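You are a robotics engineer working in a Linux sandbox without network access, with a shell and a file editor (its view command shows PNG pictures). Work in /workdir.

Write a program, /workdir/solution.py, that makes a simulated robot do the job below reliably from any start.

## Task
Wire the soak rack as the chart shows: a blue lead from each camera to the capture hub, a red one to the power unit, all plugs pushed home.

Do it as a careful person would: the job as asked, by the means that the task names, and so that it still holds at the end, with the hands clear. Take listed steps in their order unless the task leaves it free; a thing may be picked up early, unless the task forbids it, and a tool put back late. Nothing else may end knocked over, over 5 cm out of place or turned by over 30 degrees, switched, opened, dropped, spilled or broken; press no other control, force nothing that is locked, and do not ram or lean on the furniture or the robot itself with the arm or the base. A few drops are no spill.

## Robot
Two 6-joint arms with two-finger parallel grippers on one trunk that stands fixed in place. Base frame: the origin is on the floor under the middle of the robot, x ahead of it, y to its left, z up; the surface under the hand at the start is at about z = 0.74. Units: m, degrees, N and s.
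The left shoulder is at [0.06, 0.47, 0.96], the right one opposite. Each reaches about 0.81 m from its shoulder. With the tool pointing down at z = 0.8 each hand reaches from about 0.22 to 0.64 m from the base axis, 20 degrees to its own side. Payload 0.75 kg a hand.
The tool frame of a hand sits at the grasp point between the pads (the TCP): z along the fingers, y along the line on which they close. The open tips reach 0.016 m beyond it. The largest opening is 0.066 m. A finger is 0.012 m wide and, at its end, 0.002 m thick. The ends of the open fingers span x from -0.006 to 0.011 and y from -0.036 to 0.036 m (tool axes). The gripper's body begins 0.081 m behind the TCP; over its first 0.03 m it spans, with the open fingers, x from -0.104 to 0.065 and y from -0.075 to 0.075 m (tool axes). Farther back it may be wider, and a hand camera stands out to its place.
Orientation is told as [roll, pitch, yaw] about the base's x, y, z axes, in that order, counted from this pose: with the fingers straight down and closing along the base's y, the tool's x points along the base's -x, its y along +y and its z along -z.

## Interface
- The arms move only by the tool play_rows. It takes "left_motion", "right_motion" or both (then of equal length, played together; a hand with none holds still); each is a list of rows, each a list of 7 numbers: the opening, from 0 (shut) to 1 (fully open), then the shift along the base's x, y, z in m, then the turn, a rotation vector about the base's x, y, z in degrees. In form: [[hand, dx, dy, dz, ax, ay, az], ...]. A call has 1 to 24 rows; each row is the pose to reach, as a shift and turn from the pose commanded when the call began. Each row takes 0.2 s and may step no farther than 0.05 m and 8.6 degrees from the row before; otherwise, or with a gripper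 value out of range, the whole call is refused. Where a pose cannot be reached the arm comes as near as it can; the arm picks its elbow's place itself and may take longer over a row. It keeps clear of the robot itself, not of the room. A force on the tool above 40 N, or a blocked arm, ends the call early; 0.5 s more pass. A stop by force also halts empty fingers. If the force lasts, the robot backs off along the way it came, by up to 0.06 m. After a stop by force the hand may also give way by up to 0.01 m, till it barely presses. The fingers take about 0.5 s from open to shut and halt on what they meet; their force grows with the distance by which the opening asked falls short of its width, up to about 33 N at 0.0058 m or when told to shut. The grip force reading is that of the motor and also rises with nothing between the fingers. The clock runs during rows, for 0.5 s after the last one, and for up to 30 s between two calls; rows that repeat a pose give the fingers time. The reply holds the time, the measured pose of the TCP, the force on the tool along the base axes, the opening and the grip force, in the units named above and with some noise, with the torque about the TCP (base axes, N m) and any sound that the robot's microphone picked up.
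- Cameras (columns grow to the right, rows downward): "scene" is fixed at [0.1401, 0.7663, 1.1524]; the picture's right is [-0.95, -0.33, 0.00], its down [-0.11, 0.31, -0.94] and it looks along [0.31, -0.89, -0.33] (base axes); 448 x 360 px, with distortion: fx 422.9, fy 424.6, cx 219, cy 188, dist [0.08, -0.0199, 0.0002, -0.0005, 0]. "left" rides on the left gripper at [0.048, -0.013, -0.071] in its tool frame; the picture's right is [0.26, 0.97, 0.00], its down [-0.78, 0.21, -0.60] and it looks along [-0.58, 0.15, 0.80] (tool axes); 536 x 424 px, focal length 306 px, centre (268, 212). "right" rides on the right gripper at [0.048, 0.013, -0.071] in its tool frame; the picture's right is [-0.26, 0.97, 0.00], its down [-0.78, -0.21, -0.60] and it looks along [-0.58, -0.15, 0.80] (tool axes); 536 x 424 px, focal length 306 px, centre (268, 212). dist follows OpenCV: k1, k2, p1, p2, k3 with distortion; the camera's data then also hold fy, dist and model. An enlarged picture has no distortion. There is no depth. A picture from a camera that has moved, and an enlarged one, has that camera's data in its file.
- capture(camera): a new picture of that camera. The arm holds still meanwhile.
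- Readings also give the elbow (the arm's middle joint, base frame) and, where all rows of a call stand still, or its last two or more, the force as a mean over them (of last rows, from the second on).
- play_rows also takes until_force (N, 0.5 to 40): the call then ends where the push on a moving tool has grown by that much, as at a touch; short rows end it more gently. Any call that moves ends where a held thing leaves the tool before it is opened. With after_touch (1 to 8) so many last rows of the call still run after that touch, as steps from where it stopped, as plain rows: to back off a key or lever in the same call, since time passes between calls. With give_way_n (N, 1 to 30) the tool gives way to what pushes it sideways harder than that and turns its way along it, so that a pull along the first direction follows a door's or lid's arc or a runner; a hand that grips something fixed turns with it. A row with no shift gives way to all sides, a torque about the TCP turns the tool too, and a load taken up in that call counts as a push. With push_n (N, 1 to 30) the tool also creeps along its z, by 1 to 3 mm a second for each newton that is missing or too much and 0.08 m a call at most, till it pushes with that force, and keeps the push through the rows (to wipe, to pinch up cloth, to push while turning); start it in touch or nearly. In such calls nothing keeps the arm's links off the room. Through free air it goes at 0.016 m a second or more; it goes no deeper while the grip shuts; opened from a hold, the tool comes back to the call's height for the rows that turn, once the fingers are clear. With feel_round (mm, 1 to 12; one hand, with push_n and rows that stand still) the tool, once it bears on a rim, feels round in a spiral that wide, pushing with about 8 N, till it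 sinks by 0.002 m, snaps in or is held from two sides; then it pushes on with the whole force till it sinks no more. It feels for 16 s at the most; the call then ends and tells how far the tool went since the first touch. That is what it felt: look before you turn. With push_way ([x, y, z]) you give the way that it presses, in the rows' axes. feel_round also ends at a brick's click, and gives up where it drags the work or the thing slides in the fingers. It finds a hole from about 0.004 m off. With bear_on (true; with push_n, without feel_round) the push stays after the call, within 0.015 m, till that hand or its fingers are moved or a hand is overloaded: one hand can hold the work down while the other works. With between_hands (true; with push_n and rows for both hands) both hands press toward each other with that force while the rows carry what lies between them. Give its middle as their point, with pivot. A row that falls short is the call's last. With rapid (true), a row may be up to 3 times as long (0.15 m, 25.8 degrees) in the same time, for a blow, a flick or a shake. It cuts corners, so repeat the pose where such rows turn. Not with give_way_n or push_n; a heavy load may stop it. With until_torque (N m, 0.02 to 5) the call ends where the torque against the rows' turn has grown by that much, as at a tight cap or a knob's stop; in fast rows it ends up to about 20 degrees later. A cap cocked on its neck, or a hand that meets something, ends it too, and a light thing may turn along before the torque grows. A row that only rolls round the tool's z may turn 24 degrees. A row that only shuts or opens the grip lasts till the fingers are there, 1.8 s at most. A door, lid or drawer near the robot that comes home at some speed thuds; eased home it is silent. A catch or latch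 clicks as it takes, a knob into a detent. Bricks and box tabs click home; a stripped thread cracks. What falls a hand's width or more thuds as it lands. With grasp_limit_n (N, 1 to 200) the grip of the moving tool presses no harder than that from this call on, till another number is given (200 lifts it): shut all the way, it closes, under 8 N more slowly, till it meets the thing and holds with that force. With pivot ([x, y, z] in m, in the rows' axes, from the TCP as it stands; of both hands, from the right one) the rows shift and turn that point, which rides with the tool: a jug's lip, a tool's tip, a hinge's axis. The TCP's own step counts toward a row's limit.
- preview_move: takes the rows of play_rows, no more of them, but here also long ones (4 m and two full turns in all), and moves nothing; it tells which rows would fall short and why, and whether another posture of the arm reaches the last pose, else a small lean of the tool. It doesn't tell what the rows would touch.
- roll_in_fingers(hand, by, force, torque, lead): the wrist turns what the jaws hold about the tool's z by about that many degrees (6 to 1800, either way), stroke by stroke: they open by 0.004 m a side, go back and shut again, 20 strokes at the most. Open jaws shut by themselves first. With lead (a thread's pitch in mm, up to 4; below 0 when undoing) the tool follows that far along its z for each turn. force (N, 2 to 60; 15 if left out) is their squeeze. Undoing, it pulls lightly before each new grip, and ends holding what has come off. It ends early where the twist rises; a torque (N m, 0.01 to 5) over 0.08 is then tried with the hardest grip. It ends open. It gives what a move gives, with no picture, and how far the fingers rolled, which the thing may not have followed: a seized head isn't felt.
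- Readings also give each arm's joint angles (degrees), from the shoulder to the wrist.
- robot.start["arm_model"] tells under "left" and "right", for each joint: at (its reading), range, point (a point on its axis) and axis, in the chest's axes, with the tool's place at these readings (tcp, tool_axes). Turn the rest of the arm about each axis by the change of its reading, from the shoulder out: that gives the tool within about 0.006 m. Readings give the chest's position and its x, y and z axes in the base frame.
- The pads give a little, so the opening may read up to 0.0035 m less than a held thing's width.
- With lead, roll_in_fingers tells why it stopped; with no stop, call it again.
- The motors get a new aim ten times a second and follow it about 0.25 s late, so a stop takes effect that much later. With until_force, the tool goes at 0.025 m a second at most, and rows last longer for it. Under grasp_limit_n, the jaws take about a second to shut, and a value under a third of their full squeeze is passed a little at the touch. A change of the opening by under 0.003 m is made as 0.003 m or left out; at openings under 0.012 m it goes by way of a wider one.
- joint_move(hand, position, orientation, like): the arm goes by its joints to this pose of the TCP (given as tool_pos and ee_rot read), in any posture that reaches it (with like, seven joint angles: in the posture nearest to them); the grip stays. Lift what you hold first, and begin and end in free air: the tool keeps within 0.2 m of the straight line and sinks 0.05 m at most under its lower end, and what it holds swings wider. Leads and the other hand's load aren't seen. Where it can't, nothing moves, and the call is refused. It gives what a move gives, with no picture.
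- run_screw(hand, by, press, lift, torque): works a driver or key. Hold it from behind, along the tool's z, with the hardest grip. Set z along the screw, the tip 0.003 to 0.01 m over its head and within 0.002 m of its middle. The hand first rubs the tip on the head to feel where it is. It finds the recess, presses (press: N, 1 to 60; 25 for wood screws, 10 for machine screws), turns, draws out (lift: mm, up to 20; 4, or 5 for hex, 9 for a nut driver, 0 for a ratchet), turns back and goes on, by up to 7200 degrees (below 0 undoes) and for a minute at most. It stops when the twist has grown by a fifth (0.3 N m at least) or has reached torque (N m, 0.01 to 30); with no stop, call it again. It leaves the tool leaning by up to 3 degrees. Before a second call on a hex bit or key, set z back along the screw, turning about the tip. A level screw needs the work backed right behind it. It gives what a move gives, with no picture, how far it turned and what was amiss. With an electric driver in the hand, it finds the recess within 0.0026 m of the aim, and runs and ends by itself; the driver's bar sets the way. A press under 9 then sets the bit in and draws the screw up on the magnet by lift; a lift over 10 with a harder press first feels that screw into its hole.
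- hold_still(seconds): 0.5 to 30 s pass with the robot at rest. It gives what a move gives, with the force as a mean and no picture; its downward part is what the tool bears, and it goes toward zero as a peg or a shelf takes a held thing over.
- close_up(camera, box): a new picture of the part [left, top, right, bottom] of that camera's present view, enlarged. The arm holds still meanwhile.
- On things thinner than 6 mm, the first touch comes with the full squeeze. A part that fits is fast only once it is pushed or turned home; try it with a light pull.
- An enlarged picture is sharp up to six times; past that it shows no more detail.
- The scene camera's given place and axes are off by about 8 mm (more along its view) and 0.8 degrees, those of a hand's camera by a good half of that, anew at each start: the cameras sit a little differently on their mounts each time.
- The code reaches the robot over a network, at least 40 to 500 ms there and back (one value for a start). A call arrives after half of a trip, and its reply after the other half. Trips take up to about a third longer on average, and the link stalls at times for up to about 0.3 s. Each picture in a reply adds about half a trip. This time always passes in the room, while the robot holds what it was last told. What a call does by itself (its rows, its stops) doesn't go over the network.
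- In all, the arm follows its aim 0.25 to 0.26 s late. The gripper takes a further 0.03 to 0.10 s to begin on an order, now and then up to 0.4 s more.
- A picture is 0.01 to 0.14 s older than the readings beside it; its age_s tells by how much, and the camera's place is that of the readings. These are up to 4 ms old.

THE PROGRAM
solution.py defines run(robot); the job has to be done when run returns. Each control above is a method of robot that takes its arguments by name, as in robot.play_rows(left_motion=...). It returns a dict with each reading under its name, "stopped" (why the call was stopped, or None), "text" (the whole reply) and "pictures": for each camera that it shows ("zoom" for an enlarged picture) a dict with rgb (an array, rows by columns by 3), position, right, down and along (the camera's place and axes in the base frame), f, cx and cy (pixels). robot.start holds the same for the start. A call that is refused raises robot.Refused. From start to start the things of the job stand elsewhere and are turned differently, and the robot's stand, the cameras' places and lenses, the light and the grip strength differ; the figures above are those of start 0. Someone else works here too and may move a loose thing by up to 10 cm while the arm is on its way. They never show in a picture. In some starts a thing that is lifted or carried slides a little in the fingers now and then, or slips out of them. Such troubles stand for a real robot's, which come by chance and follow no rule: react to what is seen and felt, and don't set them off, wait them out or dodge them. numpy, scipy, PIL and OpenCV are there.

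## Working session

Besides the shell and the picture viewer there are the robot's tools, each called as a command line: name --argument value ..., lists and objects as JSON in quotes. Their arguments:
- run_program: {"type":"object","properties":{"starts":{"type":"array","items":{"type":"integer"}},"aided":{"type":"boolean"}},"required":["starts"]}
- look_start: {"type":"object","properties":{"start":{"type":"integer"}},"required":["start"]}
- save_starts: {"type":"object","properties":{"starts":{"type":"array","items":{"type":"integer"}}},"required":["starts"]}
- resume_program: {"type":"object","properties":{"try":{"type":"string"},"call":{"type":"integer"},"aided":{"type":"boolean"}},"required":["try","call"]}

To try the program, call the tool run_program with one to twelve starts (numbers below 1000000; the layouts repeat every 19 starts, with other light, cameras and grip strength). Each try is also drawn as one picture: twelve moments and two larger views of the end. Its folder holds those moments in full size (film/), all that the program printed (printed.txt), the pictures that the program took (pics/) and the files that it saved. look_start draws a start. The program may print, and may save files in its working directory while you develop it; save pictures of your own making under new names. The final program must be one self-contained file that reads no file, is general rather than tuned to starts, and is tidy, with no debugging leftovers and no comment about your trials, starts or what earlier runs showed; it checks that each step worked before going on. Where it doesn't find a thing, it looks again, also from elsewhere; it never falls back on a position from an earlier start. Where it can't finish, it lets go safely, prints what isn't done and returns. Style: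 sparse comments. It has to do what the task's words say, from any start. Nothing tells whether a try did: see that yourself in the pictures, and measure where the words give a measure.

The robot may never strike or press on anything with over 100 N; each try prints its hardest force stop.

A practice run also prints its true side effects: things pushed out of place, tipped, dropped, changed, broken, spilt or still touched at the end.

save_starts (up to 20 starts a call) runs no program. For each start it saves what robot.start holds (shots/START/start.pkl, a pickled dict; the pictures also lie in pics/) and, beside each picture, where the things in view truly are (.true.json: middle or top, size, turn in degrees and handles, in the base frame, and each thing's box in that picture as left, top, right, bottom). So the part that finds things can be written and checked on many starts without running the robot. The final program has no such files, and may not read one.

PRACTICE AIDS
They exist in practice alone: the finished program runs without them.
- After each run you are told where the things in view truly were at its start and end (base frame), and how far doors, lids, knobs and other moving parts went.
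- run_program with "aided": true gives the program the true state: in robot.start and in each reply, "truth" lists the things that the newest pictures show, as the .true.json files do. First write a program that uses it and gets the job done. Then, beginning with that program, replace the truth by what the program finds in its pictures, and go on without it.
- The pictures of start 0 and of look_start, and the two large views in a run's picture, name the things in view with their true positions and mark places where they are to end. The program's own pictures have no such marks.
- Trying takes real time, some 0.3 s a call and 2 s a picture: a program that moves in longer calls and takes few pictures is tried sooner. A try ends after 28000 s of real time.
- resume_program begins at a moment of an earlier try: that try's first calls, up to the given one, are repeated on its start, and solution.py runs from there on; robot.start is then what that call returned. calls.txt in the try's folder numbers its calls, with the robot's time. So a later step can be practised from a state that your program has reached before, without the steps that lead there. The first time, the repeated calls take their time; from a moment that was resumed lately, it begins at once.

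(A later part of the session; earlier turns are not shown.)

```bash
cd /workdir && sed -n 1,420p src/p7_job.py
```

```text
# The job

SEARCH_PLACES = ((0.38, 0.15, 0.93), (0.43, 0.20, 0.89), (0.40, 0.12, 0.89), (0.43, 0.28, 0.90),
                 (0.32, 0.22, 0.93), (0.42, 0.08, 0.93), (0.30, 0.10, 0.93))
CALIBRATION_POSES = (((-0.13, 0.12, 0.13), -15, -35, 0), ((-0.10, 0.15, 0.10), -20, 0, 20),
                     ((-0.11, 0.20, 0.12), -10, -10, -25), ((-0.10, 0.22, 0.10), -5, 35, 0))
SURVEY_PLACES = ((-0.09, 0.36), (-0.20, 0.42), (-0.22, 0.30), (-0.22, 0.17), (-0.22, 0.04), (-0.09, 0.13))
CARRY_Z, HIGH_Z = 0.065, 0.14
TAUT = 0.28
# Aims at a socket, in mm outward and up: a pushing hand drifts toward the robot's middle.
AIMS = ((0.7, 0.3), (0.7, 0.3), (1.8, 0.3), (0.7, 1.5), (-0.5, 0.3), (0.7, -0.9), (2.0, 1.5), (-1.6, 0.3))
# Steps of a push in N, each with the share of the joints' friction that is added to it.
PUSHES = ((3, 1), (6.5, 1), (10, 0.7), (14, 0.4), (17, 0.2), (20, 0), (23, 0))


class Job:
    def __init__(self, robot):
        self.arms = [Arm(robot, side) for side in ("left", "right")]
        self.busy = None
        self.plugs = []
        self.carried = None
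        self.views = []
        self.mirages = []  # places where cables only look like a plug

    def park(self, arm):
        arm.grip = 1.0
        place = apply(arm.model.base(), [0.32, 0.42 * arm.sign, 0.98])
        arm.go(shifted(arm.T, z=max(0, 0.11 - arm.T[2, 3])), tool(place))

    def call_on(self, arm):
        if self.busy not in (None, arm):
            self.park(self.busy)
        self.busy = arm

    def nearest(self, T):
        return min(self.arms, key=lambda arm: arm.model.stretch(tool(middle(T))))

    # Looking

    def calibrate(self, arm):
        self.call_on(arm)
        for x, y, z in SEARCH_PLACES:
            arm.go(tool([x, y * arm.sign, z]))
            picture = arm.robot.capture(camera=arm.side)["pictures"][arm.side]
            if arm.model.find_bench(picture, arm.q):
                break
        else:
            raise Failed("the rack was not found")
        arm.look()
        for place, pitch, yaw, roll in CALIBRATION_POSES:
            goal = tool(np.multiply(place, [1, arm.sign, 1]), pitch, yaw * arm.sign, roll * arm.sign)
            if arm.ease(goal) > 2:
                arm.go(goal)
                arm.look()
        if len(arm.model.sightings) < 3:
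            raise Failed("the labels on the rack were not made out")

    def read_wiring(self):
        """The hub's and the power unit's port for each camera."""
        columns = {}
        for (pitch, y), arm in itertools.product(((-32, 0.10), (-40, 0.16)), self.arms[::-1]):
            for yaw in (15, 3, 27):
                goal = tool([-0.13, y * arm.sign, 0.22], pitch, -yaw * arm.sign)
                if arm.ease(goal) > 2:
                    self.call_on(arm)
                    arm.go(goal)
                    for column, reading in read_chart(arm.look()).items():
                        columns[column] = max(reading, columns.get(column, reading))
                if len(columns) == 3 and min(columns.values())[0] > 0.86:
                    log('chart', columns)  #D
                    return {colour: dict(zip(columns["camera"][1], map(int, columns[colour][1])))
                            for colour in SIZES}
        raise Failed("the chart could not be read")

    def overlook(self, arm, point, distance, yaw=0):
        """A picture of a point from as steeply above as the arm can manage."""
        for turn, pitch in itertools.product((np.clip(yaw, -40, 40), -25 * arm.sign), range(6, -45, -6)):
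            goal = tool(point, pitch, turn) @ pose(None, [0, 0, -distance])
            if arm.ease(goal) > 5:
                self.call_on(arm)
                arm.grip = 1.0
                arm.go(shifted(arm.T, z=max(0, min(0.09, goal[2, 3]) - arm.T[2, 3])), goal)
                self.views = self.views[-30:] + [arm.look()]
                return self.views[-1]
        return None

    def survey(self, aside=0.0):
        views = []
        for arm in sorted(self.arms, key=lambda arm: arm is not self.busy):
            for x, y in SURVEY_PLACES:
                views.append(self.overlook(arm, [x + aside / 2, (y + aside) * arm.sign, 0], 0.19))
                if views[-1]: keep('survey', views[-1])  #D
        return [view for view in views if view]

    def finds(self, views, colour):
        hulls = [plug.hull() for plug in self.plugs if plug.in_socket]
        return distinct([(T, share) for view in views for T, share in find_plugs(view, colour, hulls)
                         if share > 0.88 or all(norm(middle(T) - place) > 0.015 for place in self.mirages)])

    def find_leads(self):
        views = []
        for aside in (0.0, 0.04, -0.04, 0.02, -0.02):
            views += self.survey(aside)
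            found = {colour: self.finds(views, colour) for colour in SIZES}
            log('found', {c: np.array([f[1] for f in found[c]]) for c in found})  #D
            if any(len(finds) > 8 and finds[8][1] > 0.85 for finds in found.values()):
                views = []  # a plug has been moved between two pictures
            elif all(len(finds) >= 8 and finds[7][1] > 0.7 for finds in found.values()):
                break
        if min(map(len, found.values())) < 8:
            raise Failed("not all the plugs were found")
        return {colour: pair_up([Plug(colour, T) for T, _ in finds[:8]])
                for colour, finds in found.items()}

    def track(self, views, reach=0.045):
        """Follows the loose plugs as far as reach in the views; returns the poses found for them."""
        found = {}
        for colour in SIZES:
            loose = [plug for plug in self.plugs if plug.colour == colour and not plug.in_socket]
            finds = self.finds(views, colour)
            if not loose or not finds:
                continue
            ways = np.array([[norm(middle(T) - middle(plug.T)) for T, _ in finds] for plug in loose])
            allowed = ways < np.where(ways.min(0) < 0.008, 0.008, reach)
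            costs = np.sqrt(ways + 0.002) + [0.6 * (1 - share) for _, share in finds]
            for i, j in zip(*linear_sum_assignment(np.where(allowed, costs, 0.9))):
                if allowed[i, j]:
                    found[loose[i]], share = finds[j]
                    if ways[i, j] > 0.015: log('  moved', loose[i].name, fmt(loose[i].T), fmt(finds[j][0]), round(finds[j][1], 2))  #D
                    if share > 0.85 or ways[i, j] > 0.015:
                        loose[i].T = found[loose[i]]
        return found

    def look_closely(self, arm, plug):
        """Finds a loose plug near where it was; returns a close view of it, if it is there."""
        lookers = sorted(self.arms, key=lambda other: other is not arm)
        yaw = np.clip(heading(plug.T), -40, 40) * (1, -1, 0)[plug.misses % 3]
        if not any(self.overlook(looker, middle(plug.T), 0.10, yaw) for looker in lookers):
            return None
        keep('over', self.views[-1])  #D
        seen = self.track(self.views[-1:]).get(plug)
        close = self.busy.zoom(middle(plug.T), 2.5)
        guesses = [plug.T] if seen is None or seen is plug.T else [seen, plug.T]
        T, share = max((refit(close, plug.colour, T) for T in (*guesses, turned_round(guesses[0]))),
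                       key=lambda fit: fit[1])
        others = [other for other in self.plugs if other is not plug]
        leaning, fit = seek_leaning(close, plug.colour, others) if share < 0.7 else (T, share)
        if share < 0.7: log('  leaning', fmt(leaning), round(fit, 2), round(share, 2))  #D
        if fit > 0.75 and norm(middle(leaning) - middle(plug.T)) < 0.03:
            T, share = leaning, fit
        keep('close', close, colour=plug.colour, T=T); log('  close', fmt(T), round(share, 2), seen is not None)  #D
        taken = any(norm(middle(other.T) - middle(T)) < min(0.009, norm(middle(plug.T) - middle(T)))
                    for other in others)
        if share > (0.7 if seen is None and not plug.in_socket else 0.55) and not taken:
            plug.T, plug.misses = T, 0
            return close
        plug.misses += 1
        if share < 0.45 and fit < 0.55:
            self.mirages.append(middle(plug.T))
        if plug.in_socket:
            plug.T = lying(plug.colour, -0.035, plug.T[1, 3], 0)
        return None

    def inspect(self, arm, plug):
        """Finds a loose plug afresh, wherever it has got to; returns a close view of it."""
        close = self.look_closely(arm, plug)
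        for aside in (0.0, 0.04):
            views = [] if close else self.survey(aside)
            for _ in range(4):
                if not close and plug in self.track(views, 0.4):
                    close = self.look_closely(arm, plug)
        if not close:
            self.mirages = []
            raise Failed("it was not found")
        return close

    def is_home(self, arm, plug):
        """Looks whether a plug sits straight and right home in its socket."""
        view = arm.zoom(middle(plug.socket), 2.5)
        guesses = [plug.socket @ pose(euler(0, 0, yaw), [-out, 0, 0]) for out, yaw in
                   ((0, 0), (0.001, 6), (0.001, -6), (0.002, 12), (0.002, -12), (0.004, 0), (0.008, 0))]
        T, share = best_fit(view, plug.colour, guesses, [0.004, 0.001, 0.0003, 0.03, 0.01, 0.05], view.fingers)
        keep('home', view, colour=plug.colour, T=T); log('  home', fmt(inverse(plug.socket) @ T), round(share, 2))  #D
        if share > 0.45:
            plug.T = T
        gap, askew = (0.001, 4) if plug.presses else (0.0003, 2.5)
        return share > 0.45 and T[0, 3] > -gap and abs(heading(T)) < askew

    # Handling

    def check_grip(self, arm, plug, by_neck=False):
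        width, slack = (0.0065, 0.0035) if by_neck else (SIZES[plug.colour][0], 0.0015)
        if abs(arm.reading("opening") + 0.0013 - width) > slack:
            raise Failed(f"the fingers closed to {1000 * arm.reading('opening'):.0f} mm")

    def grasp(self, plug, hold, along, opening, room):
        """Closes the fingers on a plug; returns the tool's pose there and the plug's pose in it."""
        arm = hold.arm
        log('  grip', round(along * 1e3), round(opening * 1e3), round(room * 1e3, 1))  #D
        self.call_on(arm)
        grasp = hold.pose(plug.T, along)
        arm.grip = opening / FULL_OPENING
        arm.go(shifted(grasp, z=0.08), shifted(grasp, z=0.028))
        arm.look()
        view = arm.zoom(middle(plug.T))
        T, share = refit(view, plug.colour, plug.T)
        keep('hover', view, colour=plug.colour, T=T); log('  hover', fmt(inverse(plug.T) @ T), round(share, 2))  #D
        if share < 0.5 and (in_sight(view, plug) or not hold.by_neck):
            raise Failed("it is no longer where it was")
        T = plug.T = plug.T if share < 0.5 else T
        if abs(plug.roll) > ON_EDGE + 10 and not hold.by_neck:
            raise Failed("it stands on its edge")
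        grasp = hold.pose(T, along)
        if room < 0 and not hold.by_neck:  # a fingertip has to stay above a cable
            grasp = shifted(grasp, z=np.clip(0.006 - apply(grasp, FINGERTIP)[2], 0, 0.0025))
        arm.go(shifted(grasp, z=0.014), pace=0.008)
        arm.settle(shifted(grasp, z=0.014), 0.0015, 2)
        arm.go(grasp, pace=0.005)
        arm.settle(grasp, 0.001, 2)
        log('  at', mm(twist(grasp, arm.T)), hold.roll(T))  #D
        if arm.T[2, 3] > grasp[2, 3] + 0.0035:
            raise Failed("the fingers came down on something")
        held = hold.held(plug)
        held[:3, 3] = (inverse(arm.T) @ T)[:3, 3] * [1, 0, 1]
        self.carried = plug, held
        arm.set_opening(0)
        arm.slacken()
        log('  closed', arm.reading('opening'))  #D
        self.check_grip(arm, plug, hold.by_neck)
        return grasp, held

    def pick(self, plug, hold, close):
        """Takes a plug and draws it back from under any cable; returns its pose in the hand."""
        arm = hold.arm
        along, opening, room = choose_grip(close, plug, hold.by_neck)
        plug.fumbles += 1
        grasp, held = self.grasp(plug, hold, along, opening, room)
        clear = shifted(grasp, z=0 if plug.in_socket else 0.007)
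        for draw in (0.03, 0.015, 0) if room < 0.008 or plug.T[0, 3] > -0.05 else (0,):
            back = moved(clear, -draw * plug.T[:3, 0] * [1, 1, 0])
            path = [clear, back, shifted(back, z=0.021)]
            if min(map(arm.ease, path[1:])) > 0:
                break
        arm.go(*path, pace=0.012)
        plug.fumbles = 0
        if hold.by_neck: keep('neck', arm.look(), colour=plug.colour, T=arm.T @ held)  #D
        return held

    def carry(self, arm, plug, held, goal, height):
        """Crosses to a pose as high up as is asked and as the cable allows, to keep it off the others."""
        start, path = arm.T, []
        for share in np.linspace(0, 1, 5):
            T = moved(start, share * twist(goal, start))
            rear = apply(T @ held, [-BODY, 0, 0])
            level = height
            if plug.mate.seated:
                chord = norm((rear - apply(plug.mate.socket, [-BODY, 0, 0]))[:2])
                level = min(height, max(CARRY_Z, SOCKET_Z + np.sqrt(max(0, TAUT ** 2 - chord ** 2))))
            rises = np.linspace(max(0, level - rear[2]), 0, 5)
            path.append(shifted(T, z=next((z for z in rises if arm.ease(shifted(T, z=z)) > 0), 0)))
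        arm.go(*path, goal, pace=0.02)

    def measure(self, arm, plug, held):
        """Finds how a plug sits in the fingers."""
        self.check_grip(arm, plug)
        hand = arm.look().tool
        view = arm.zoom(middle(hand @ held))
        guesses = [varied(hand @ held, x, z, 0, pitch) for x, z, pitch in
                   itertools.product((0, -0.005, 0.005), (0, -0.003, 0.003), (0, 12, -12, 24, -24))]
        T, share = best_fit(view, plug.colour, guesses, [0.003, 0.001, 0.003, 0.02, 0.15, 0.015],
                            view.fingers[:1])
        keep('held', view, colour=plug.colour, T=T); log('  held', fmt(inverse(hand @ held) @ T), round(share, 2), 'labels', arm.view.labels, 'play', np.degrees(arm.model.play), 'tip in plug', apply(inverse(T) @ hand, FINGERTIP) * 1e3)  #D
        if share < 0.55:
            raise Failed("it could not be made out in the fingers")
        self.carried = plug, inverse(hand) @ T
        return self.carried[1]

    def line_up(self, arm, plug, held):
        """Brings a plug in front of its socket; returns its pose in the hand and the tool's seat."""
        seat = best_seat(arm, plug, held)[1]
        for _ in range(4):
            arm.go(shifted(seat, x=-METAL - 0.022), pace=0.012)
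            arm.lean([1, 0, 0])
            arm.go(shifted(seat, x=-METAL - 0.016), pace=0.004, steady=True)
            held = self.measure(arm, plug, held)
            ease, seat = best_seat(arm, plug, held)
            if ease < 1 or apply(seat, FINGERTIP)[0] > -0.007:
                raise Failed("it sits badly in the fingers")
            error = twist(seat, arm.T)
            log('  lined', mm(error), round(ease))  #D
            if norm(error[1:3]) < 0.004 and norm(error[3:]) < 0.06:
                break
        return held, seat

    def insert(self, arm, plug, held):
        above = shifted(best_seat(arm, plug, held)[1], z=CARRY_Z - SOCKET_Z)
        self.carry(arm, plug, held, shifted(above, x=-0.05), HIGH_Z if plug.mate.seated else 0.085)
        arm.go(shifted(above, x=-0.036), pace=0.02)
        for outward, up in AIMS:
            self.check_grip(arm, plug)
            held, seat = self.line_up(arm, plug, held)
            mouth = shifted(seat, -METAL, arm.sign * outward / 1000, up / 1000)
            for depth in (-0.011, -0.007, -0.004, -0.0015, 0.001, 0.003):
                arm.go(shifted(mouth, x=depth), pace=0.003, steady=True)
                log('    step', (apply(arm.T @ held, [METAL, 0, 0]) - apply(mouth @ held, [METAL, 0, 0])) * 1e3, arm.reading('ft_force'))  #D
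            if self.push_home(arm, held, mouth):
                return
        raise Failed("it did not go into its socket")

    def push_home(self, arm, held, mouth, pushes=PUSHES):
        def tip():
            return apply(arm.T @ held, [METAL, 0, 0]) - apply(mouth @ held, [METAL, 0, 0])

        def push(force, lean):
            """The harder the push, the less is spent on friction, which counts toward the force limit."""
            goal = moved(mouth, tip() + [0.0025, 0, 0])
            arm.way = way * lean
            arm.press(goal, force, apply(goal @ held, [METAL, 0, 0]))
            log('    push', force, tip() * 1e3, mm(twist(goal, arm.T))[3:], arm.reading('ft_force'), arm.snapped)  #D
            return norm(arm.reading("ft_force"))

        arm.snapped, way = False, arm.way
        with contextlib.suppress(Failed):  # at the robot's force limit the plug is home or on the rim
            for force, lean in pushes:
                felt = push(force, lean)
                if arm.snapped or felt > 36 or force >= 10 and tip()[0] < 0.004 or tip()[0] > METAL + 0.004:
                    break
            if arm.snapped and felt < 26:  # the catch takes a little before the end
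                push(10, 0.4)
        depth = tip()[0]
        arm.trim = np.zeros(6)
        arm.slacken()
        log('    slack', tip() * 1e3)  #D
        return depth > METAL - (0.003 if arm.snapped else 0.0005)

    def press_in(self, plug, hold, close):
        """Pushes a plug right home that a tug on its cable has left askew."""
        _, held = self.grasp(plug, hold, *choose_grip(close, plug, False))
        hold.arm.lean([1, 0, 0])
        caught = plug.T[0, 3] > -0.0015
        self.push_home(hold.arm, held, shifted(plug.socket @ inverse(held), x=-METAL),
                       PUSHES[:4] if caught else PUSHES)

    def let_go(self, arm, plug):
        arm.set_opening(max(arm.reading("opening"), SIZES[plug.colour][0]) + 0.008)
        self.carried = None
        start = arm.T
        arm.go(start @ pose(None, [0, 0, -0.025]), pace=0.008)
        arm.grip = 0.7
        arm.go(start @ pose(None, [0, 0, -0.06]), pace=0.015)

    def put_down(self, arm, plug, held, T, height=CARRY_Z):
        goal = resting_pose(arm, plug, held, T)
        if goal is None:
            raise Failed("it cannot be laid there")
        self.carry(arm, plug, held, shifted(goal, z=0.015), height)
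        arm.go(goal, pace=0.005)
        arm.settle(goal, 0.0015, 2)
        plug.T = T
        self.let_go(arm, plug)

    def advance(self, plug):
        """Plugs a plug in, or else lays it where it can be taken better."""
        hold = plan_direct(self.arms, plug, plug.T)
        close = self.inspect(hold.arm if hold else self.nearest(plug.T), plug)
        cramped = not plug.in_socket and needs_neck(close, plug)
        hold = not cramped and plan_direct(self.arms, plug, plug.T)
        log('  plan', hold and (hold.arm.side, hold.pitch))  #D
        if hold and (plug.in_socket or not hold.fouls(plug.T, self.plugs)):
            plug.presses += plug.in_socket
            if plug.in_socket and plug.presses % 2:
                self.press_in(plug, hold, close)
            else:
                self.insert(hold.arm, plug, self.pick(plug, hold, close))
            self.let_go(hold.arm, plug)
            plug.T = plug.socket
            hold.arm.look()
            plug.seated = self.is_home(hold.arm, plug)
            if not plug.seated:
                raise Failed("it is not right home")
            return
        hold, T = plan_relay(self.arms, plug, self.plugs, clutter_map(self.views, plug), cramped)
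        self.overlook(hold.arm, middle(T), 0.15)
        hold, T = plan_relay(self.arms, plug, self.plugs, clutter_map(self.views, plug), cramped)
        log('  relay', hold.arm.side, *hold[1:], fmt(T))  #D
        self.put_down(hold.arm, plug, self.pick(plug, hold, close), T, HIGH_Z if plug.mate.seated else CARRY_Z)

    def shift(self, plug, T):
        """Moves a loose plug to another pose on the table."""
        arms = sorted(self.arms, key=lambda arm: arm is not self.busy)
        hold = plan_shift(arms, plug, T)
        close = self.inspect(hold.arm if hold else self.nearest(plug.T), plug)
        if norm(middle(plug.T) - middle(T)) > 0.012 or abs(heading(plug.T)) > 20:
            hold = plan_shift(arms, plug, T, needs_neck(close, plug))
            if not hold:
                raise Failed("it lies out of reach")
            log('  hold', hold.arm.side, *hold[1:])  #D
            self.put_down(hold.arm, plug, self.pick(plug, hold, close), T, 0.035)

    def tidy(self, leads):
        """Draws the loose leads back side by side, so that no finished cable will lie on a plug."""
        done = []
        while True:
            lead, moves = plan_tidying(leads, done)
            if not lead:
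                self.track(self.survey(), 0.4)
                lead, moves = plan_tidying(leads, done)
            if not lead:
                return
            done.append(lead)
            for plug, T in moves:
                log('== tidy', plug.name, fmt(plug.T), fmt(T), 't', self.busy.reply['time'], 'pic', len(OUT))  #D
                self.attempt(self.shift, plug, T)
            view = self.overlook(self.busy, [ROW_X + 0.02, lane_of(lead), 0], 0.15)
            if view: keep('after', view)  #D
            self.track([view] if view else [])

    def lay_aside(self, arm, plug, held):
        """Lays a held plug on a free place."""
        x, _, z = middle(arm.T @ held)
```

```bash
cd /workdir && sed -n 421,900p src/p7_job.py
```

```text
        back = shifted(arm.T, x=min(0, -0.075 - x))
        arm.go(back, shifted(back, z=max(0, CARRY_Z - z)), pace=0.012)
        plug.T = arm.T @ held
        places = free_places(self.arms, plug, clutter_map(self.views + [arm.look()], plug))
        below = lying(plug.colour, *middle(plug.T)[:2], heading(plug.T))
        for T in itertools.chain(itertools.islice(places, 40), [below]):
            if resting_pose(arm, plug, held, T) is not None:
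                return self.put_down(arm, plug, held, T)
        arm.go(grounded(plug, held, arm.T), pace=0.008)
        plug.T = below
        self.let_go(arm, plug)

    def recover(self):
        """Lays down whatever is held and lifts the hand clear."""
        arm = self.busy
        for _ in range(3):
            try:
                if self.carried:
                    plug, held = self.carried
                    T = arm.T @ held
                    if T[2, 3] > 0.014 and arm.reading("opening") > 0.002:
                        self.lay_aside(arm, plug, held)
                    else:
                        plug.T = lying(plug.colour, *middle(T)[:2], heading(T))
                        self.let_go(arm, plug)
                arm.go(shifted(arm.T, x=-0.005, z=max(0, 0.09 - arm.T[2, 3])), pace=0.015)
                return
            except Failed as trouble:
                print("While letting go:", trouble)
        self.carried = None
        arm.set_opening(0.03)

    def attempt(self, step, plug, *more):
        try:
            step(plug, *more)
        except Failed as trouble:
            print(f"Trouble with the {plug.name}: {trouble}")
            log('  FAILED', trouble)  #D
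            self.recover()
            count_failure()  #D

    def wire(self, plug):
        for _ in range(6):
            if not plug.seated:
                log('==', plug.name, fmt(plug.T), 't', self.busy.reply['time'], 'pic', len(OUT))  #D
                self.attempt(self.advance, plug)
            if any(arm.popped for arm in self.arms):
                self.review()

    def review(self):
        """Looks at every plug that has been pushed home."""
        for arm in self.arms:
            arm.popped = False
        for plug in sorted(self.plugs, key=lambda plug: plug.socket[1, 3] * self.busy.sign, reverse=True):
            arm = self.nearest(plug.socket)
            if plug.seated and self.overlook(arm, middle(plug.socket), 0.08):
                plug.seated = self.is_home(arm, plug)

    def do(self):
        for arm in self.arms:
            self.park(arm)
        for arm in self.arms:
            self.calibrate(arm)
        wiring = self.read_wiring()
        leads = self.find_leads()
        both = leads["blue"] + leads["red"]
        self.plugs = [plug for lead in both for plug in lead]
        keep('mark', self.views[-1])  #D
        self.tidy(both)
        keep('mark', self.views[-1])  #D
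        for colour in SIZES:
            assign(leads[colour], colour, wiring[colour])
        self.plugs = work_order(both, self.busy.model.base()[1, 3])
        for p in self.plugs: log(p.name, fmt(p.T), round(p.socket[1, 3], 3))  #D
        for _ in range(3):
            for plug in self.plugs:
                self.wire(plug)
            self.review()
            if all(plug.seated for plug in self.plugs):
                break


def run(robot):
    job = Job(robot)
    try:
        job.do()
    except (Failed, robot.Refused) as trouble:
        print("Stopping:", trouble)
        job.recover()
    except Enough: print('enough')  #D
    finally: dump()  #D
    if job.views: keep('mark', job.views[-1]); job.survey()  #D
    dump()  #D
    for arm in job.arms:
        job.park(arm)
    left = [plug.name for plug in job.plugs if not plug.seated] if job.plugs else ["all the wiring"]
    print("Not done: " + ", ".join(left) if left else "All the plugs are home.")
```

```bash
cd /workdir && cat src/p2_bench.py | cut -c1-200; cat src/p3_model.py
```

```text
# The bench and its labels

SOCKET_Z = 0.0323
BOX_TOP = SOCKET_Z + 0.0344
BOX_Y = {"blue": 0.240, "red": -0.240}
PORT_PITCH = 0.034
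BAY_PITCH = 0.070
CAMERAS = "ABCD"
BOXES = np.array([[[0, -0.32, 0], [0.09, 0.32, BOX_TOP]], [[0.015, -0.135, 0], [0.09, 0.135, 0.112]]])

GLYPH_HEIGHT = 32
GLYPH_WIDTHS = {"1": 22, "2": 22, "3": 22, "4": 25, "A": 31, "B": 29, "C": 30, "D": 29,
                "DATA": 114, "POWER": 163, "CAPTURE": 210, "HUB": 94, "UNIT": 92}
GLYPH_BITS = (
    "eNqNlj3O3DYQhkegEbkwzAsESx/hA9JsESyv5HRbCCKDFClzBPsmUZ3mu0CAsEsZIhUNMJy8Q1Jeaf/gBR7sH8n5"
    "e2dEtZAZgfZkjEBkTmAGE+AHLwcI/z9j9OS0H9h4xdaP7LwGhgtZzuQ+JXImUTFpyDapZPKYTDHRMgfjeAHeWIZP"
    "Bf4lMkMgSzQsox8izk3GY6NX2XlVnB9KJnJ5XGxqmDSGStbByrmOvxRXuGKzyya5NEYbifQCPJEFztPAnhTQwPyD"
    "KF498Qgrox+T9iaO3sILhz1M+o9HOSJCBiq6v5PquZH/WNKLj4yPiBIpQeDyEQnAx0/E2RAHi8WGMkA6iCMohhz/"
    "LsWBm/UIVJDT+qWdq7jZqfYUP3ld8vWcrCvIZUAuw+w4FugAuawgnzgquIQ8tpyaWN2BcVSfg2Z4D3OIL9ugs9TM"
    "ERVobUbtrJAa5pr+/0nWyh7Zixpks0A0i4IeVFReLYMfPHzKj2ItYrzbqnq5ZS4N+Ab/RF+wY5PN2Jrgf9StTovE"
    "hWKQxPkjkiy5uIf4vTI9QOISIPBioWsTRrGV9MbeIPZcaRnZv74DB4AjlCwAWDgiVOhC9umuK8cnBHkgtwDqyOcE"
    "yqmu0U1G0D7HekYN0oIRDOUIf89E7wHdY+pIHTo3OZme7FsRG/uYWGIqtVdc1dQmJksuoC8g9xlgziAmgF7ZxeR6"
    "TEONqfchlZ6/95hM6Z6/85jnPERKD5g6swJjJPdbxOmhI+0p4wSR3JSOmuJbnyx62ydRJ5lv0EQWbUwN0Ys93/bH"
    "Tkuu68hG9MhGt6rpqMqD1PLVhapfYZG6CQFkyV0grjpqmqp1MJd6oBY4V2wEW/dgFRxysVPPSrUGw3qO4q4l1d+t"
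    "nFPkf6xbWk1Da8jY/Dpepexl02+847+Sx3CaVDidN0zy27hsOWxov6nGmfzpY9PD4aZUzH9udH1Bc5LaT3fIlURJ"
    "ZXxnYZkVBzdyrLOQf8VY+qUYHgo0MiMjJ0jpHelYp1Sfn1UbZjtDF3U9Q+uMSRvyRRNXs1NhdiqZnUljfo6LCjI/"
    "N6G+odZ/h1Yn3eqkeg+iqGo3V9Brufed9F/Y959pjzlfxSD9q7Z6Gkrr832+P8CHdX7wbU/maUiYE53hlrnjkHv3"
    "Kv3YetIAjZ4c4U7t/v6avoH5wTyrM0J8erL33HV87Pr90PQkz6sAIkjbmbnJy6lzfcey/XdZI4+2lfqsArHjLfPN"
    "2Hlp9utd7oYfvpRZ5lmnzredrkXL5aJltWr5tQiGfwa+6hnLDkOuWtr3kv1L/Cz37M+4s6Fnd8x7ao/vufTwNPiq"
    "+7fQ8JHefe8e2Km8/l3aFfDb+KjDm23deaNPW+t2d1ZJnZd7dW61rnc112v6DCe6+MlrsZk7qSM6Ci/Ht3RnbhX3"
    "BJl/Z9zxVqYHSF0wm0HE/S83vcndD+h6n17vf6Nvc4EXvhNzy5Paxu2u4l+/8/r83+xPndhzWvv6Qbxfr36d7Prk"
    "sfWZvGAURTybcrvimDoYQvuhrdxqdHtWi+PGbu73z3szq9h/P9/cdeZ+AbmGh1rTa52t9sWGh5OU+zn/AwV3U0Q=")


def load_stencils():
    bits = np.unpackbits(np.frombuffer(zlib.decompress(base64.b64decode(GLYPH_BITS)), np.uint8))
    sheet = bits.reshape(-1, GLYPH_HEIGHT).T
    cuts = np.cumsum(list(GLYPH_WIDTHS.values()))[:-1]
    shapes = dict(zip(GLYPH_WIDTHS, np.split(sheet, cuts, axis=1)))
    shapes["slot"] = np.pad(np.zeros((26, 61)), 3, constant_values=1)
    shapes["jack"] = np.abs(np.hypot(*(np.mgrid[:32, :32] - 15.5)) - 14.4) < 1.6
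    return {name: np.pad(shape.astype(np.float32), 7) for name, shape in shapes.items()}


def port_y(colour, number):
    return BOX_Y[colour] + (2.5 - number) * PORT_PITCH


def bay_y(camera, colour=None):
    side = {"blue": 0.5, "red": -0.5, None: 0}[colour]
    return (1.5 - CAMERAS.index(camera)) * BAY_PITCH + side * PORT_PITCH


def list_labels():
    """Each label's stencil name, its centre, and its steps for one stencil pixel."""
    labels = []

    def front(name, y, above, height):
        e = height / GLYPH_HEIGHT
        labels.append((name, *np.array([[0, y, SOCKET_Z + above], [0, -e, 0], [0, 0, -e]])))

    def top(name, y, x, height):
        e = height / GLYPH_HEIGHT
        labels.append((name, *np.array([[x, y, BOX_TOP], [0, -e, 0], [-e, 0, 0]])))

    for colour, shape, height in (("blue", "slot", 0.0071), ("red", "jack", 0.0079)):
        for number, aside in zip(range(1, 5), (-0.0002, 0.0002, 0.0002, 0.0001)):
            y = port_y(colour, number)
            front(str(number), y + aside, 0.0211, 0.0134)
            top(str(number), y + aside, 0.0143, 0.0163)
            front(shape, y, 0, height)
        for camera in CAMERAS:
            front(shape, bay_y(camera, colour), 0, height)
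    for camera in CAMERAS:
        front(camera, bay_y(camera), 0.0231, 0.0133)
        top(camera, bay_y(camera), 0.0124, 0.0163)
        front("DATA", bay_y(camera, "blue"), -0.01685, 0.0059)
        front("POWER", bay_y(camera, "red"), -0.01685, 0.0046)
    top("CAPTURE", BOX_Y["blue"] + 0.0190, 0.0504, 0.0113)
    top("HUB", BOX_Y["blue"] - 0.0396, 0.0504, 0.0113)
    top("POWER", BOX_Y["red"] + 0.0230, 0.0505, 0.0130)
    top("UNIT", BOX_Y["red"] - 0.0350, 0.0505, 0.0133)
    return labels


STENCILS = load_stencils()
LABELS = list_labels()


def label_scores(view, white, label, reach):
    """How well a label matches at each shift from where it is expected."""
    name, centre, across, down = label
    stencil = STENCILS[name]
    h, w = stencil.shape
    frame = np.array([[0, 0], [w, 0], [w, h], [0, h]]) - 0.5
    corners = centre + np.outer(frame[:, 0] - (w - 1) / 2, across)
    corners += np.outer(frame[:, 1] - (h - 1) / 2, down)
    if view.local(corners)[:, 2].min() < 0.02:
        return None
    px = view.project(corners)
    lo, hi = np.floor(px.min(0)).astype(int), np.ceil(px.max(0)).astype(int) + 1
    a, b = np.maximum(lo - reach, 0), np.minimum(hi + reach, view.size)
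    area = cv2.contourArea(px.astype(np.float32), True)
    if (b - a < hi - lo + 2).any() or area < 7 * norm(np.diff(px[:3], axis=0), axis=1).max():
        return None
    fine = 3 if area < 6000 else 1
    H = cv2.getPerspectiveTransform(frame.astype(np.float32),
                                    ((px - lo + 0.5) * fine - 0.5).astype(np.float32))
    size = tuple(int(v) for v in hi - lo)
    both = cv2.warpPerspective(np.dstack([stencil, np.ones_like(stencil)]), H,
                               (size[0] * fine, size[1] * fine))
    both = cv2.resize(both, size, interpolation=cv2.INTER_AREA)
    scores = cv2.matchTemplate(white[a[1]:b[1], a[0]:b[0]],
                               cv2.GaussianBlur(both[..., 0], (0, 0), 0.7), cv2.TM_CCOEFF_NORMED,
                               mask=(both[..., 1] > 0.5).astype(np.float32))
    scores[~(np.abs(scores) < 1.001)] = 0
    out = np.zeros((2 * reach + 1,) * 2, np.float32)
    x, y = a - lo + reach
    out[y:y + scores.shape[0], x:x + scores.shape[1]] = scores
    return out


def peak(scores):
    """Place of the best score from the middle, to a fraction of a pixel, and that score."""
    y, x = np.unravel_index(np.argmax(scores), scores.shape)
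    n = np.pad(scores, 1)[y:y + 3, x:x + 3].astype(float)
    slope = np.array([n[1, 2] - n[1, 0], n[2, 1] - n[0, 1]]) / 2
    mixed = (n[2, 2] + n[0, 0] - n[0, 2] - n[2, 0]) / 4
    bend = np.array([[n[1, 2] + n[1, 0] - 2 * n[1, 1], mixed],
                     [mixed, n[2, 1] + n[0, 1] - 2 * n[1, 1]]])
    if (n == 0).any() or np.linalg.det(bend) < 1e-9:
        return np.zeros(2), 0
    step = np.clip(np.linalg.solve(bend, slope), -1, 1)
    return np.array([x, y]) - step - (len(scores) - 1) / 2, n[1, 1]


def fit_camera(view, points, pixels, expected, spread):
    """Moves the view's camera to fit; returns the errors and the fit's normal equations."""
    prior = np.linalg.inv(spread)
    for soft in (20, 8, 3, 1.5, 1, 1, 1):
        slopes = view.slopes(points)
        J = -np.concatenate([slopes, np.cross((points - view.T[:3, 3])[:, None], slopes)], 2)
        error = pixels - view.project(points)
        weight = 1 / (1 + (norm(error, axis=1) / soft) ** 2) / 0.35 ** 2
        info = np.einsum("n,nia,nib->ab", weight, J, J)
        pull = np.einsum("n,nia,ni->a", weight, J, error)
        step = np.linalg.solve(info + prior, pull + prior @ twist(expected, view.T))
        view.T = moved(view.T, step)
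    return norm(error, axis=1), info, pull - info @ step


def find_labels(view, spread):
    """Corrects the view's camera pose, known within the covariance spread, on the labels."""
    expected = view.T
    white = cv2.GaussianBlur(view.rgb.min(2).astype(np.float32), (0, 0), 0.5)
    distance = max(0.08, norm(view.T[[0, 2], 3] - [0, SOCKET_Z]))
    doubt = np.sqrt(np.diag(spread))
    reach = int(np.clip(2.5 * view.f * np.hypot(doubt[:3].max() / distance, doubt[3:].max()), 8, 60))
    if reach > 16:
        maps = [(label, label_scores(view, white, label, reach)) for label in LABELS
                if label[0] not in ("slot", "jack")]
        maps = [(label, m) for label, m in maps if m is not None]
        if len(maps) < 3:
            return 0, None, None
        votes = sum(cv2.dilate(np.clip(m - 0.5, 0, 1) ** 2, np.ones((17, 17))) for _, m in maps)
        y, x = np.unravel_index(np.argmax(cv2.GaussianBlur(votes, (0, 0), 3)), votes.shape)
        window = np.zeros_like(votes)
        window[max(0, y - 12):y + 13, max(0, x - 12):x + 13] = 1
        hits = [(label[1], *peak(m * window)) for label, m in maps]
        hits = [(point, view.project(point) + shift) for point, shift, s in hits if s > 0.68]
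        if len(hits) < 3:
            return 0, None, None
        fit_camera(view, *map(np.array, zip(*hits)), expected, spread)
    for near in (min(reach, 12), 4):
        hits = []
        for label in LABELS:
            scores = label_scores(view, white, label, near)
            shift, score = (None, 0) if scores is None else peak(scores)
            if score > (0.66 if label[0] in ("slot", "jack") else 0.8):
                hits.append((label[1], view.project(label[1]) + shift))
        if not hits:
            view.T = expected
            return 0, None, None
        errors, info, pull = fit_camera(view, *map(np.array, zip(*hits)), expected, spread)
    return int((errors < 1.5).sum()), info, pull


# Arm model

JOINTS = [0, 1, 3, 4, 5, 6]
# Unknowns: joint offsets, camera mount, the bench's pose, sag of the joints, link lengths.
PRIOR = np.r_[0.025, 0.012, 0.012, 0.06, 0.03, 0.06, [0.005] * 3, [0.008] * 3,
              0.04, 0.04, 0.01, 0.004, 0.004, 0.03, 0.002, 0.002, 0.01, 0.002, 0.002]
PLAY = np.radians([0.05, 0.05, 0.07, 0.12, 0.12, 0.12])


def read_pose(reply, side):
    return pose(euler(*reply[f"{side}_ee_rot"]) @ DOWN, reply[f"{side}_tool_pos"])


class Model:
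    """Kinematics of one arm, as read and as it truly stands in the bench frame."""

    def __init__(self, start, side):
        data = start["arm_model"][side]
        self.at = np.radians(data["at"])[JOINTS]
        self.limits = np.radians(data["range"])[JOINTS]
        self.axes = np.array(data["axis"])[JOINTS]
        self.axes /= norm(self.axes, axis=1, keepdims=True)
        self.points = np.array(data["point"])[JOINTS] + start["chest position"]
        self.tool = pose(rot(rotvec(np.array(data["tool_axes"]).T)),
                         np.add(data["tcp"], start["chest position"]))
        self.mount = inverse(read_pose(start, side)) @ camera_pose(start["pictures"][side])
        self.bench = np.eye(4)
        self.unknowns = np.zeros(len(PRIOR))
        self.spread = np.diag(PRIOR ** 2)
        self.play = np.zeros(6)
        self.sightings = []

    def chain(self, q):
        """The tool's pose in the base frame, with the joints' axes and places."""
        R, t = np.eye(3), np.zeros(3)
        axes, points = np.empty((2, 6, 3))
        for k, (axis, point) in enumerate(zip(self.axes, self.points)):
            axes[k], points[k] = R @ axis, R @ point + t
            R = R @ rot(axis * (q[k] - self.at[k]))
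            t = points[k] - R @ point
        return pose(R, t) @ self.tool, axes, points

    def read(self, q):
        T, axes, points = self.chain(q)
        return T, np.r_[np.cross(axes, T[:3, 3] - points).T, axes.T]

    def true(self, q):
        """The tool's pose in the bench frame and its Jacobian."""
        T, axes, points, _, _ = self.corrected(q, self.play)
        return T, np.r_[np.cross(axes, T[:3, 3] - points).T, axes.T]

    @staticmethod
    def loads(T, axes, points):
        """Gravity's torque on the shoulder, the elbow and the wrist."""
        masses = np.array([points[2], points[4], T[:3, 3]]) * [[7], [7], [4]]
        arms = np.cumsum(masses[::-1], 0)[::-1] - points[[1, 2, 4]] * [[18], [11], [4]]
        return arms[:, 0] * axes[[1, 2, 4], 1] - arms[:, 1] * axes[[1, 2, 4], 0]

    def corrected(self, q, play):
        u = self.unknowns
        loads = self.loads(*self.chain(q))
        q = q + u[:6] + play
        q[[1, 2, 4]] += u[18:21] * loads
        T, axes, points = self.chain(q)
        B = self.base()
        points = apply(B, points)
        links = np.array([points[2] - points[1], points[4] - points[2]])
        links /= norm(links, axis=1, keepdims=True)
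        return moved(B @ T, u[21:23] @ links), axes @ B[:3, :3].T, points, loads, links

    def base(self):
        return pose(rot(self.unknowns[15:18]), self.unknowns[12:15]) @ self.bench

    def stretch(self, goal):
        """Distance from the shoulder to the wrist at a pose of the tool."""
        wrist = apply(goal @ inverse(self.tool), self.points[4])
        return norm(wrist - apply(self.base(), self.points[1]))

    def lens(self):
        """The camera's pose in the tool frame."""
        return moved(self.mount, self.unknowns[6:12])

    def camera(self, q, play):
        """The camera's pose, and how it moves with the unknowns and with the joints."""
        T, axes, points, loads, links = self.corrected(q, play)
        C = T @ self.lens()
        J = np.r_[np.cross(axes, C[:3, 3] - points).T, axes.T]
        H = np.zeros((6, len(PRIOR)))
        H[:, :6] = J
        H[:3, 6:9] = H[3:, 9:12] = T[:3, :3]
        H[:, 12:18] = np.eye(6)
        H[:3, 15:18] = np.cross(np.eye(3), C[:3, 3] - self.unknowns[12:15]).T
        H[:, 18:21] = J[:, [1, 2, 4]] * loads
        H[:3, 21:23] = links.T
        return C, H, J

    def solve(self, goal, q, forward):
        """Joint angles near q for a pose, and the distance and angle left over."""
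        for _ in range(25):
            T, J = forward(q)
            error = twist(goal, T) * [1, 1, 1, 0.2, 0.2, 0.2]
            J = J * np.array([1, 1, 1, 0.2, 0.2, 0.2])[:, None]
            step = np.linalg.solve(J.T @ J + 1e-5 * np.eye(6), J.T @ error)
            if norm(error) < 2e-5 or np.abs(step).max() < 1e-5:
                break
            q = q + step * min(1, 0.25 / np.abs(step).max())
            q = np.clip(q, *self.limits.T)
        return q, norm(error)

    def view(self, picture, q, learn=True):
        """The picture with its camera placed in the bench frame, and the count of labels seen."""
        q, _ = self.solve(camera_pose(picture) @ inverse(self.mount), q, self.read)
        C, H, J = self.camera(q, np.zeros(6))
        noise = (J * PLAY ** 2) @ J.T + np.diag([2e-4] * 3 + [5e-4] * 3) ** 2
        view = View(picture, C)
        view.labels, info, pull = find_labels(view, H @ self.spread @ H.T + noise)
        if learn and view.labels >= (1 if len(self.sightings) > 3 else 6):
            soften = np.linalg.inv(np.eye(6) + info @ noise)
            self.sightings.append((q, view.T, soften @ info, soften @ pull))
            self.calibrate()
            C, _, J = self.camera(q, np.zeros(6))
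            self.play = PLAY ** 2 * (J.T @ soften @ (info @ twist(view.T, C) + pull))
        elif learn:
            view.T, self.play = C, np.zeros(6)
        return view

    def calibrate(self):
        for _ in range(4 if len(self.sightings) < 8 else 1):
            normal, right = np.diag(PRIOR ** -2), -self.unknowns / PRIOR ** 2
            for q, seen, info, pull in self.sightings:
                C, H, _ = self.camera(q, np.zeros(6))
                error = twist(seen, C)
                weight = 1 / (1 + error @ info @ error / 60) if len(self.sightings) >= 8 else 1
                normal = normal + weight * H.T @ info @ H
                right = right + weight * H.T @ (info @ error + pull)
            self.spread = np.linalg.inv(normal)
            self.unknowns = self.unknowns + self.spread @ right

    def find_bench(self, picture, q):
        """Searches a picture for the boxes, wherever they stand ahead."""
        best, found = 0, None
        for x, y in itertools.product((0.54, 0.48, 0.60), sorted(np.arange(-4, 5) * 0.05, key=abs)):
            self.bench = pose(None, [-x, -y, -0.74])
            count = self.view(picture, q, learn=False).labels
            if count > best:
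                best, found = count, self.bench
            if best >= 16:
                break
        self.bench = found if best >= 8 else np.eye(4)
        return best >= 8
```

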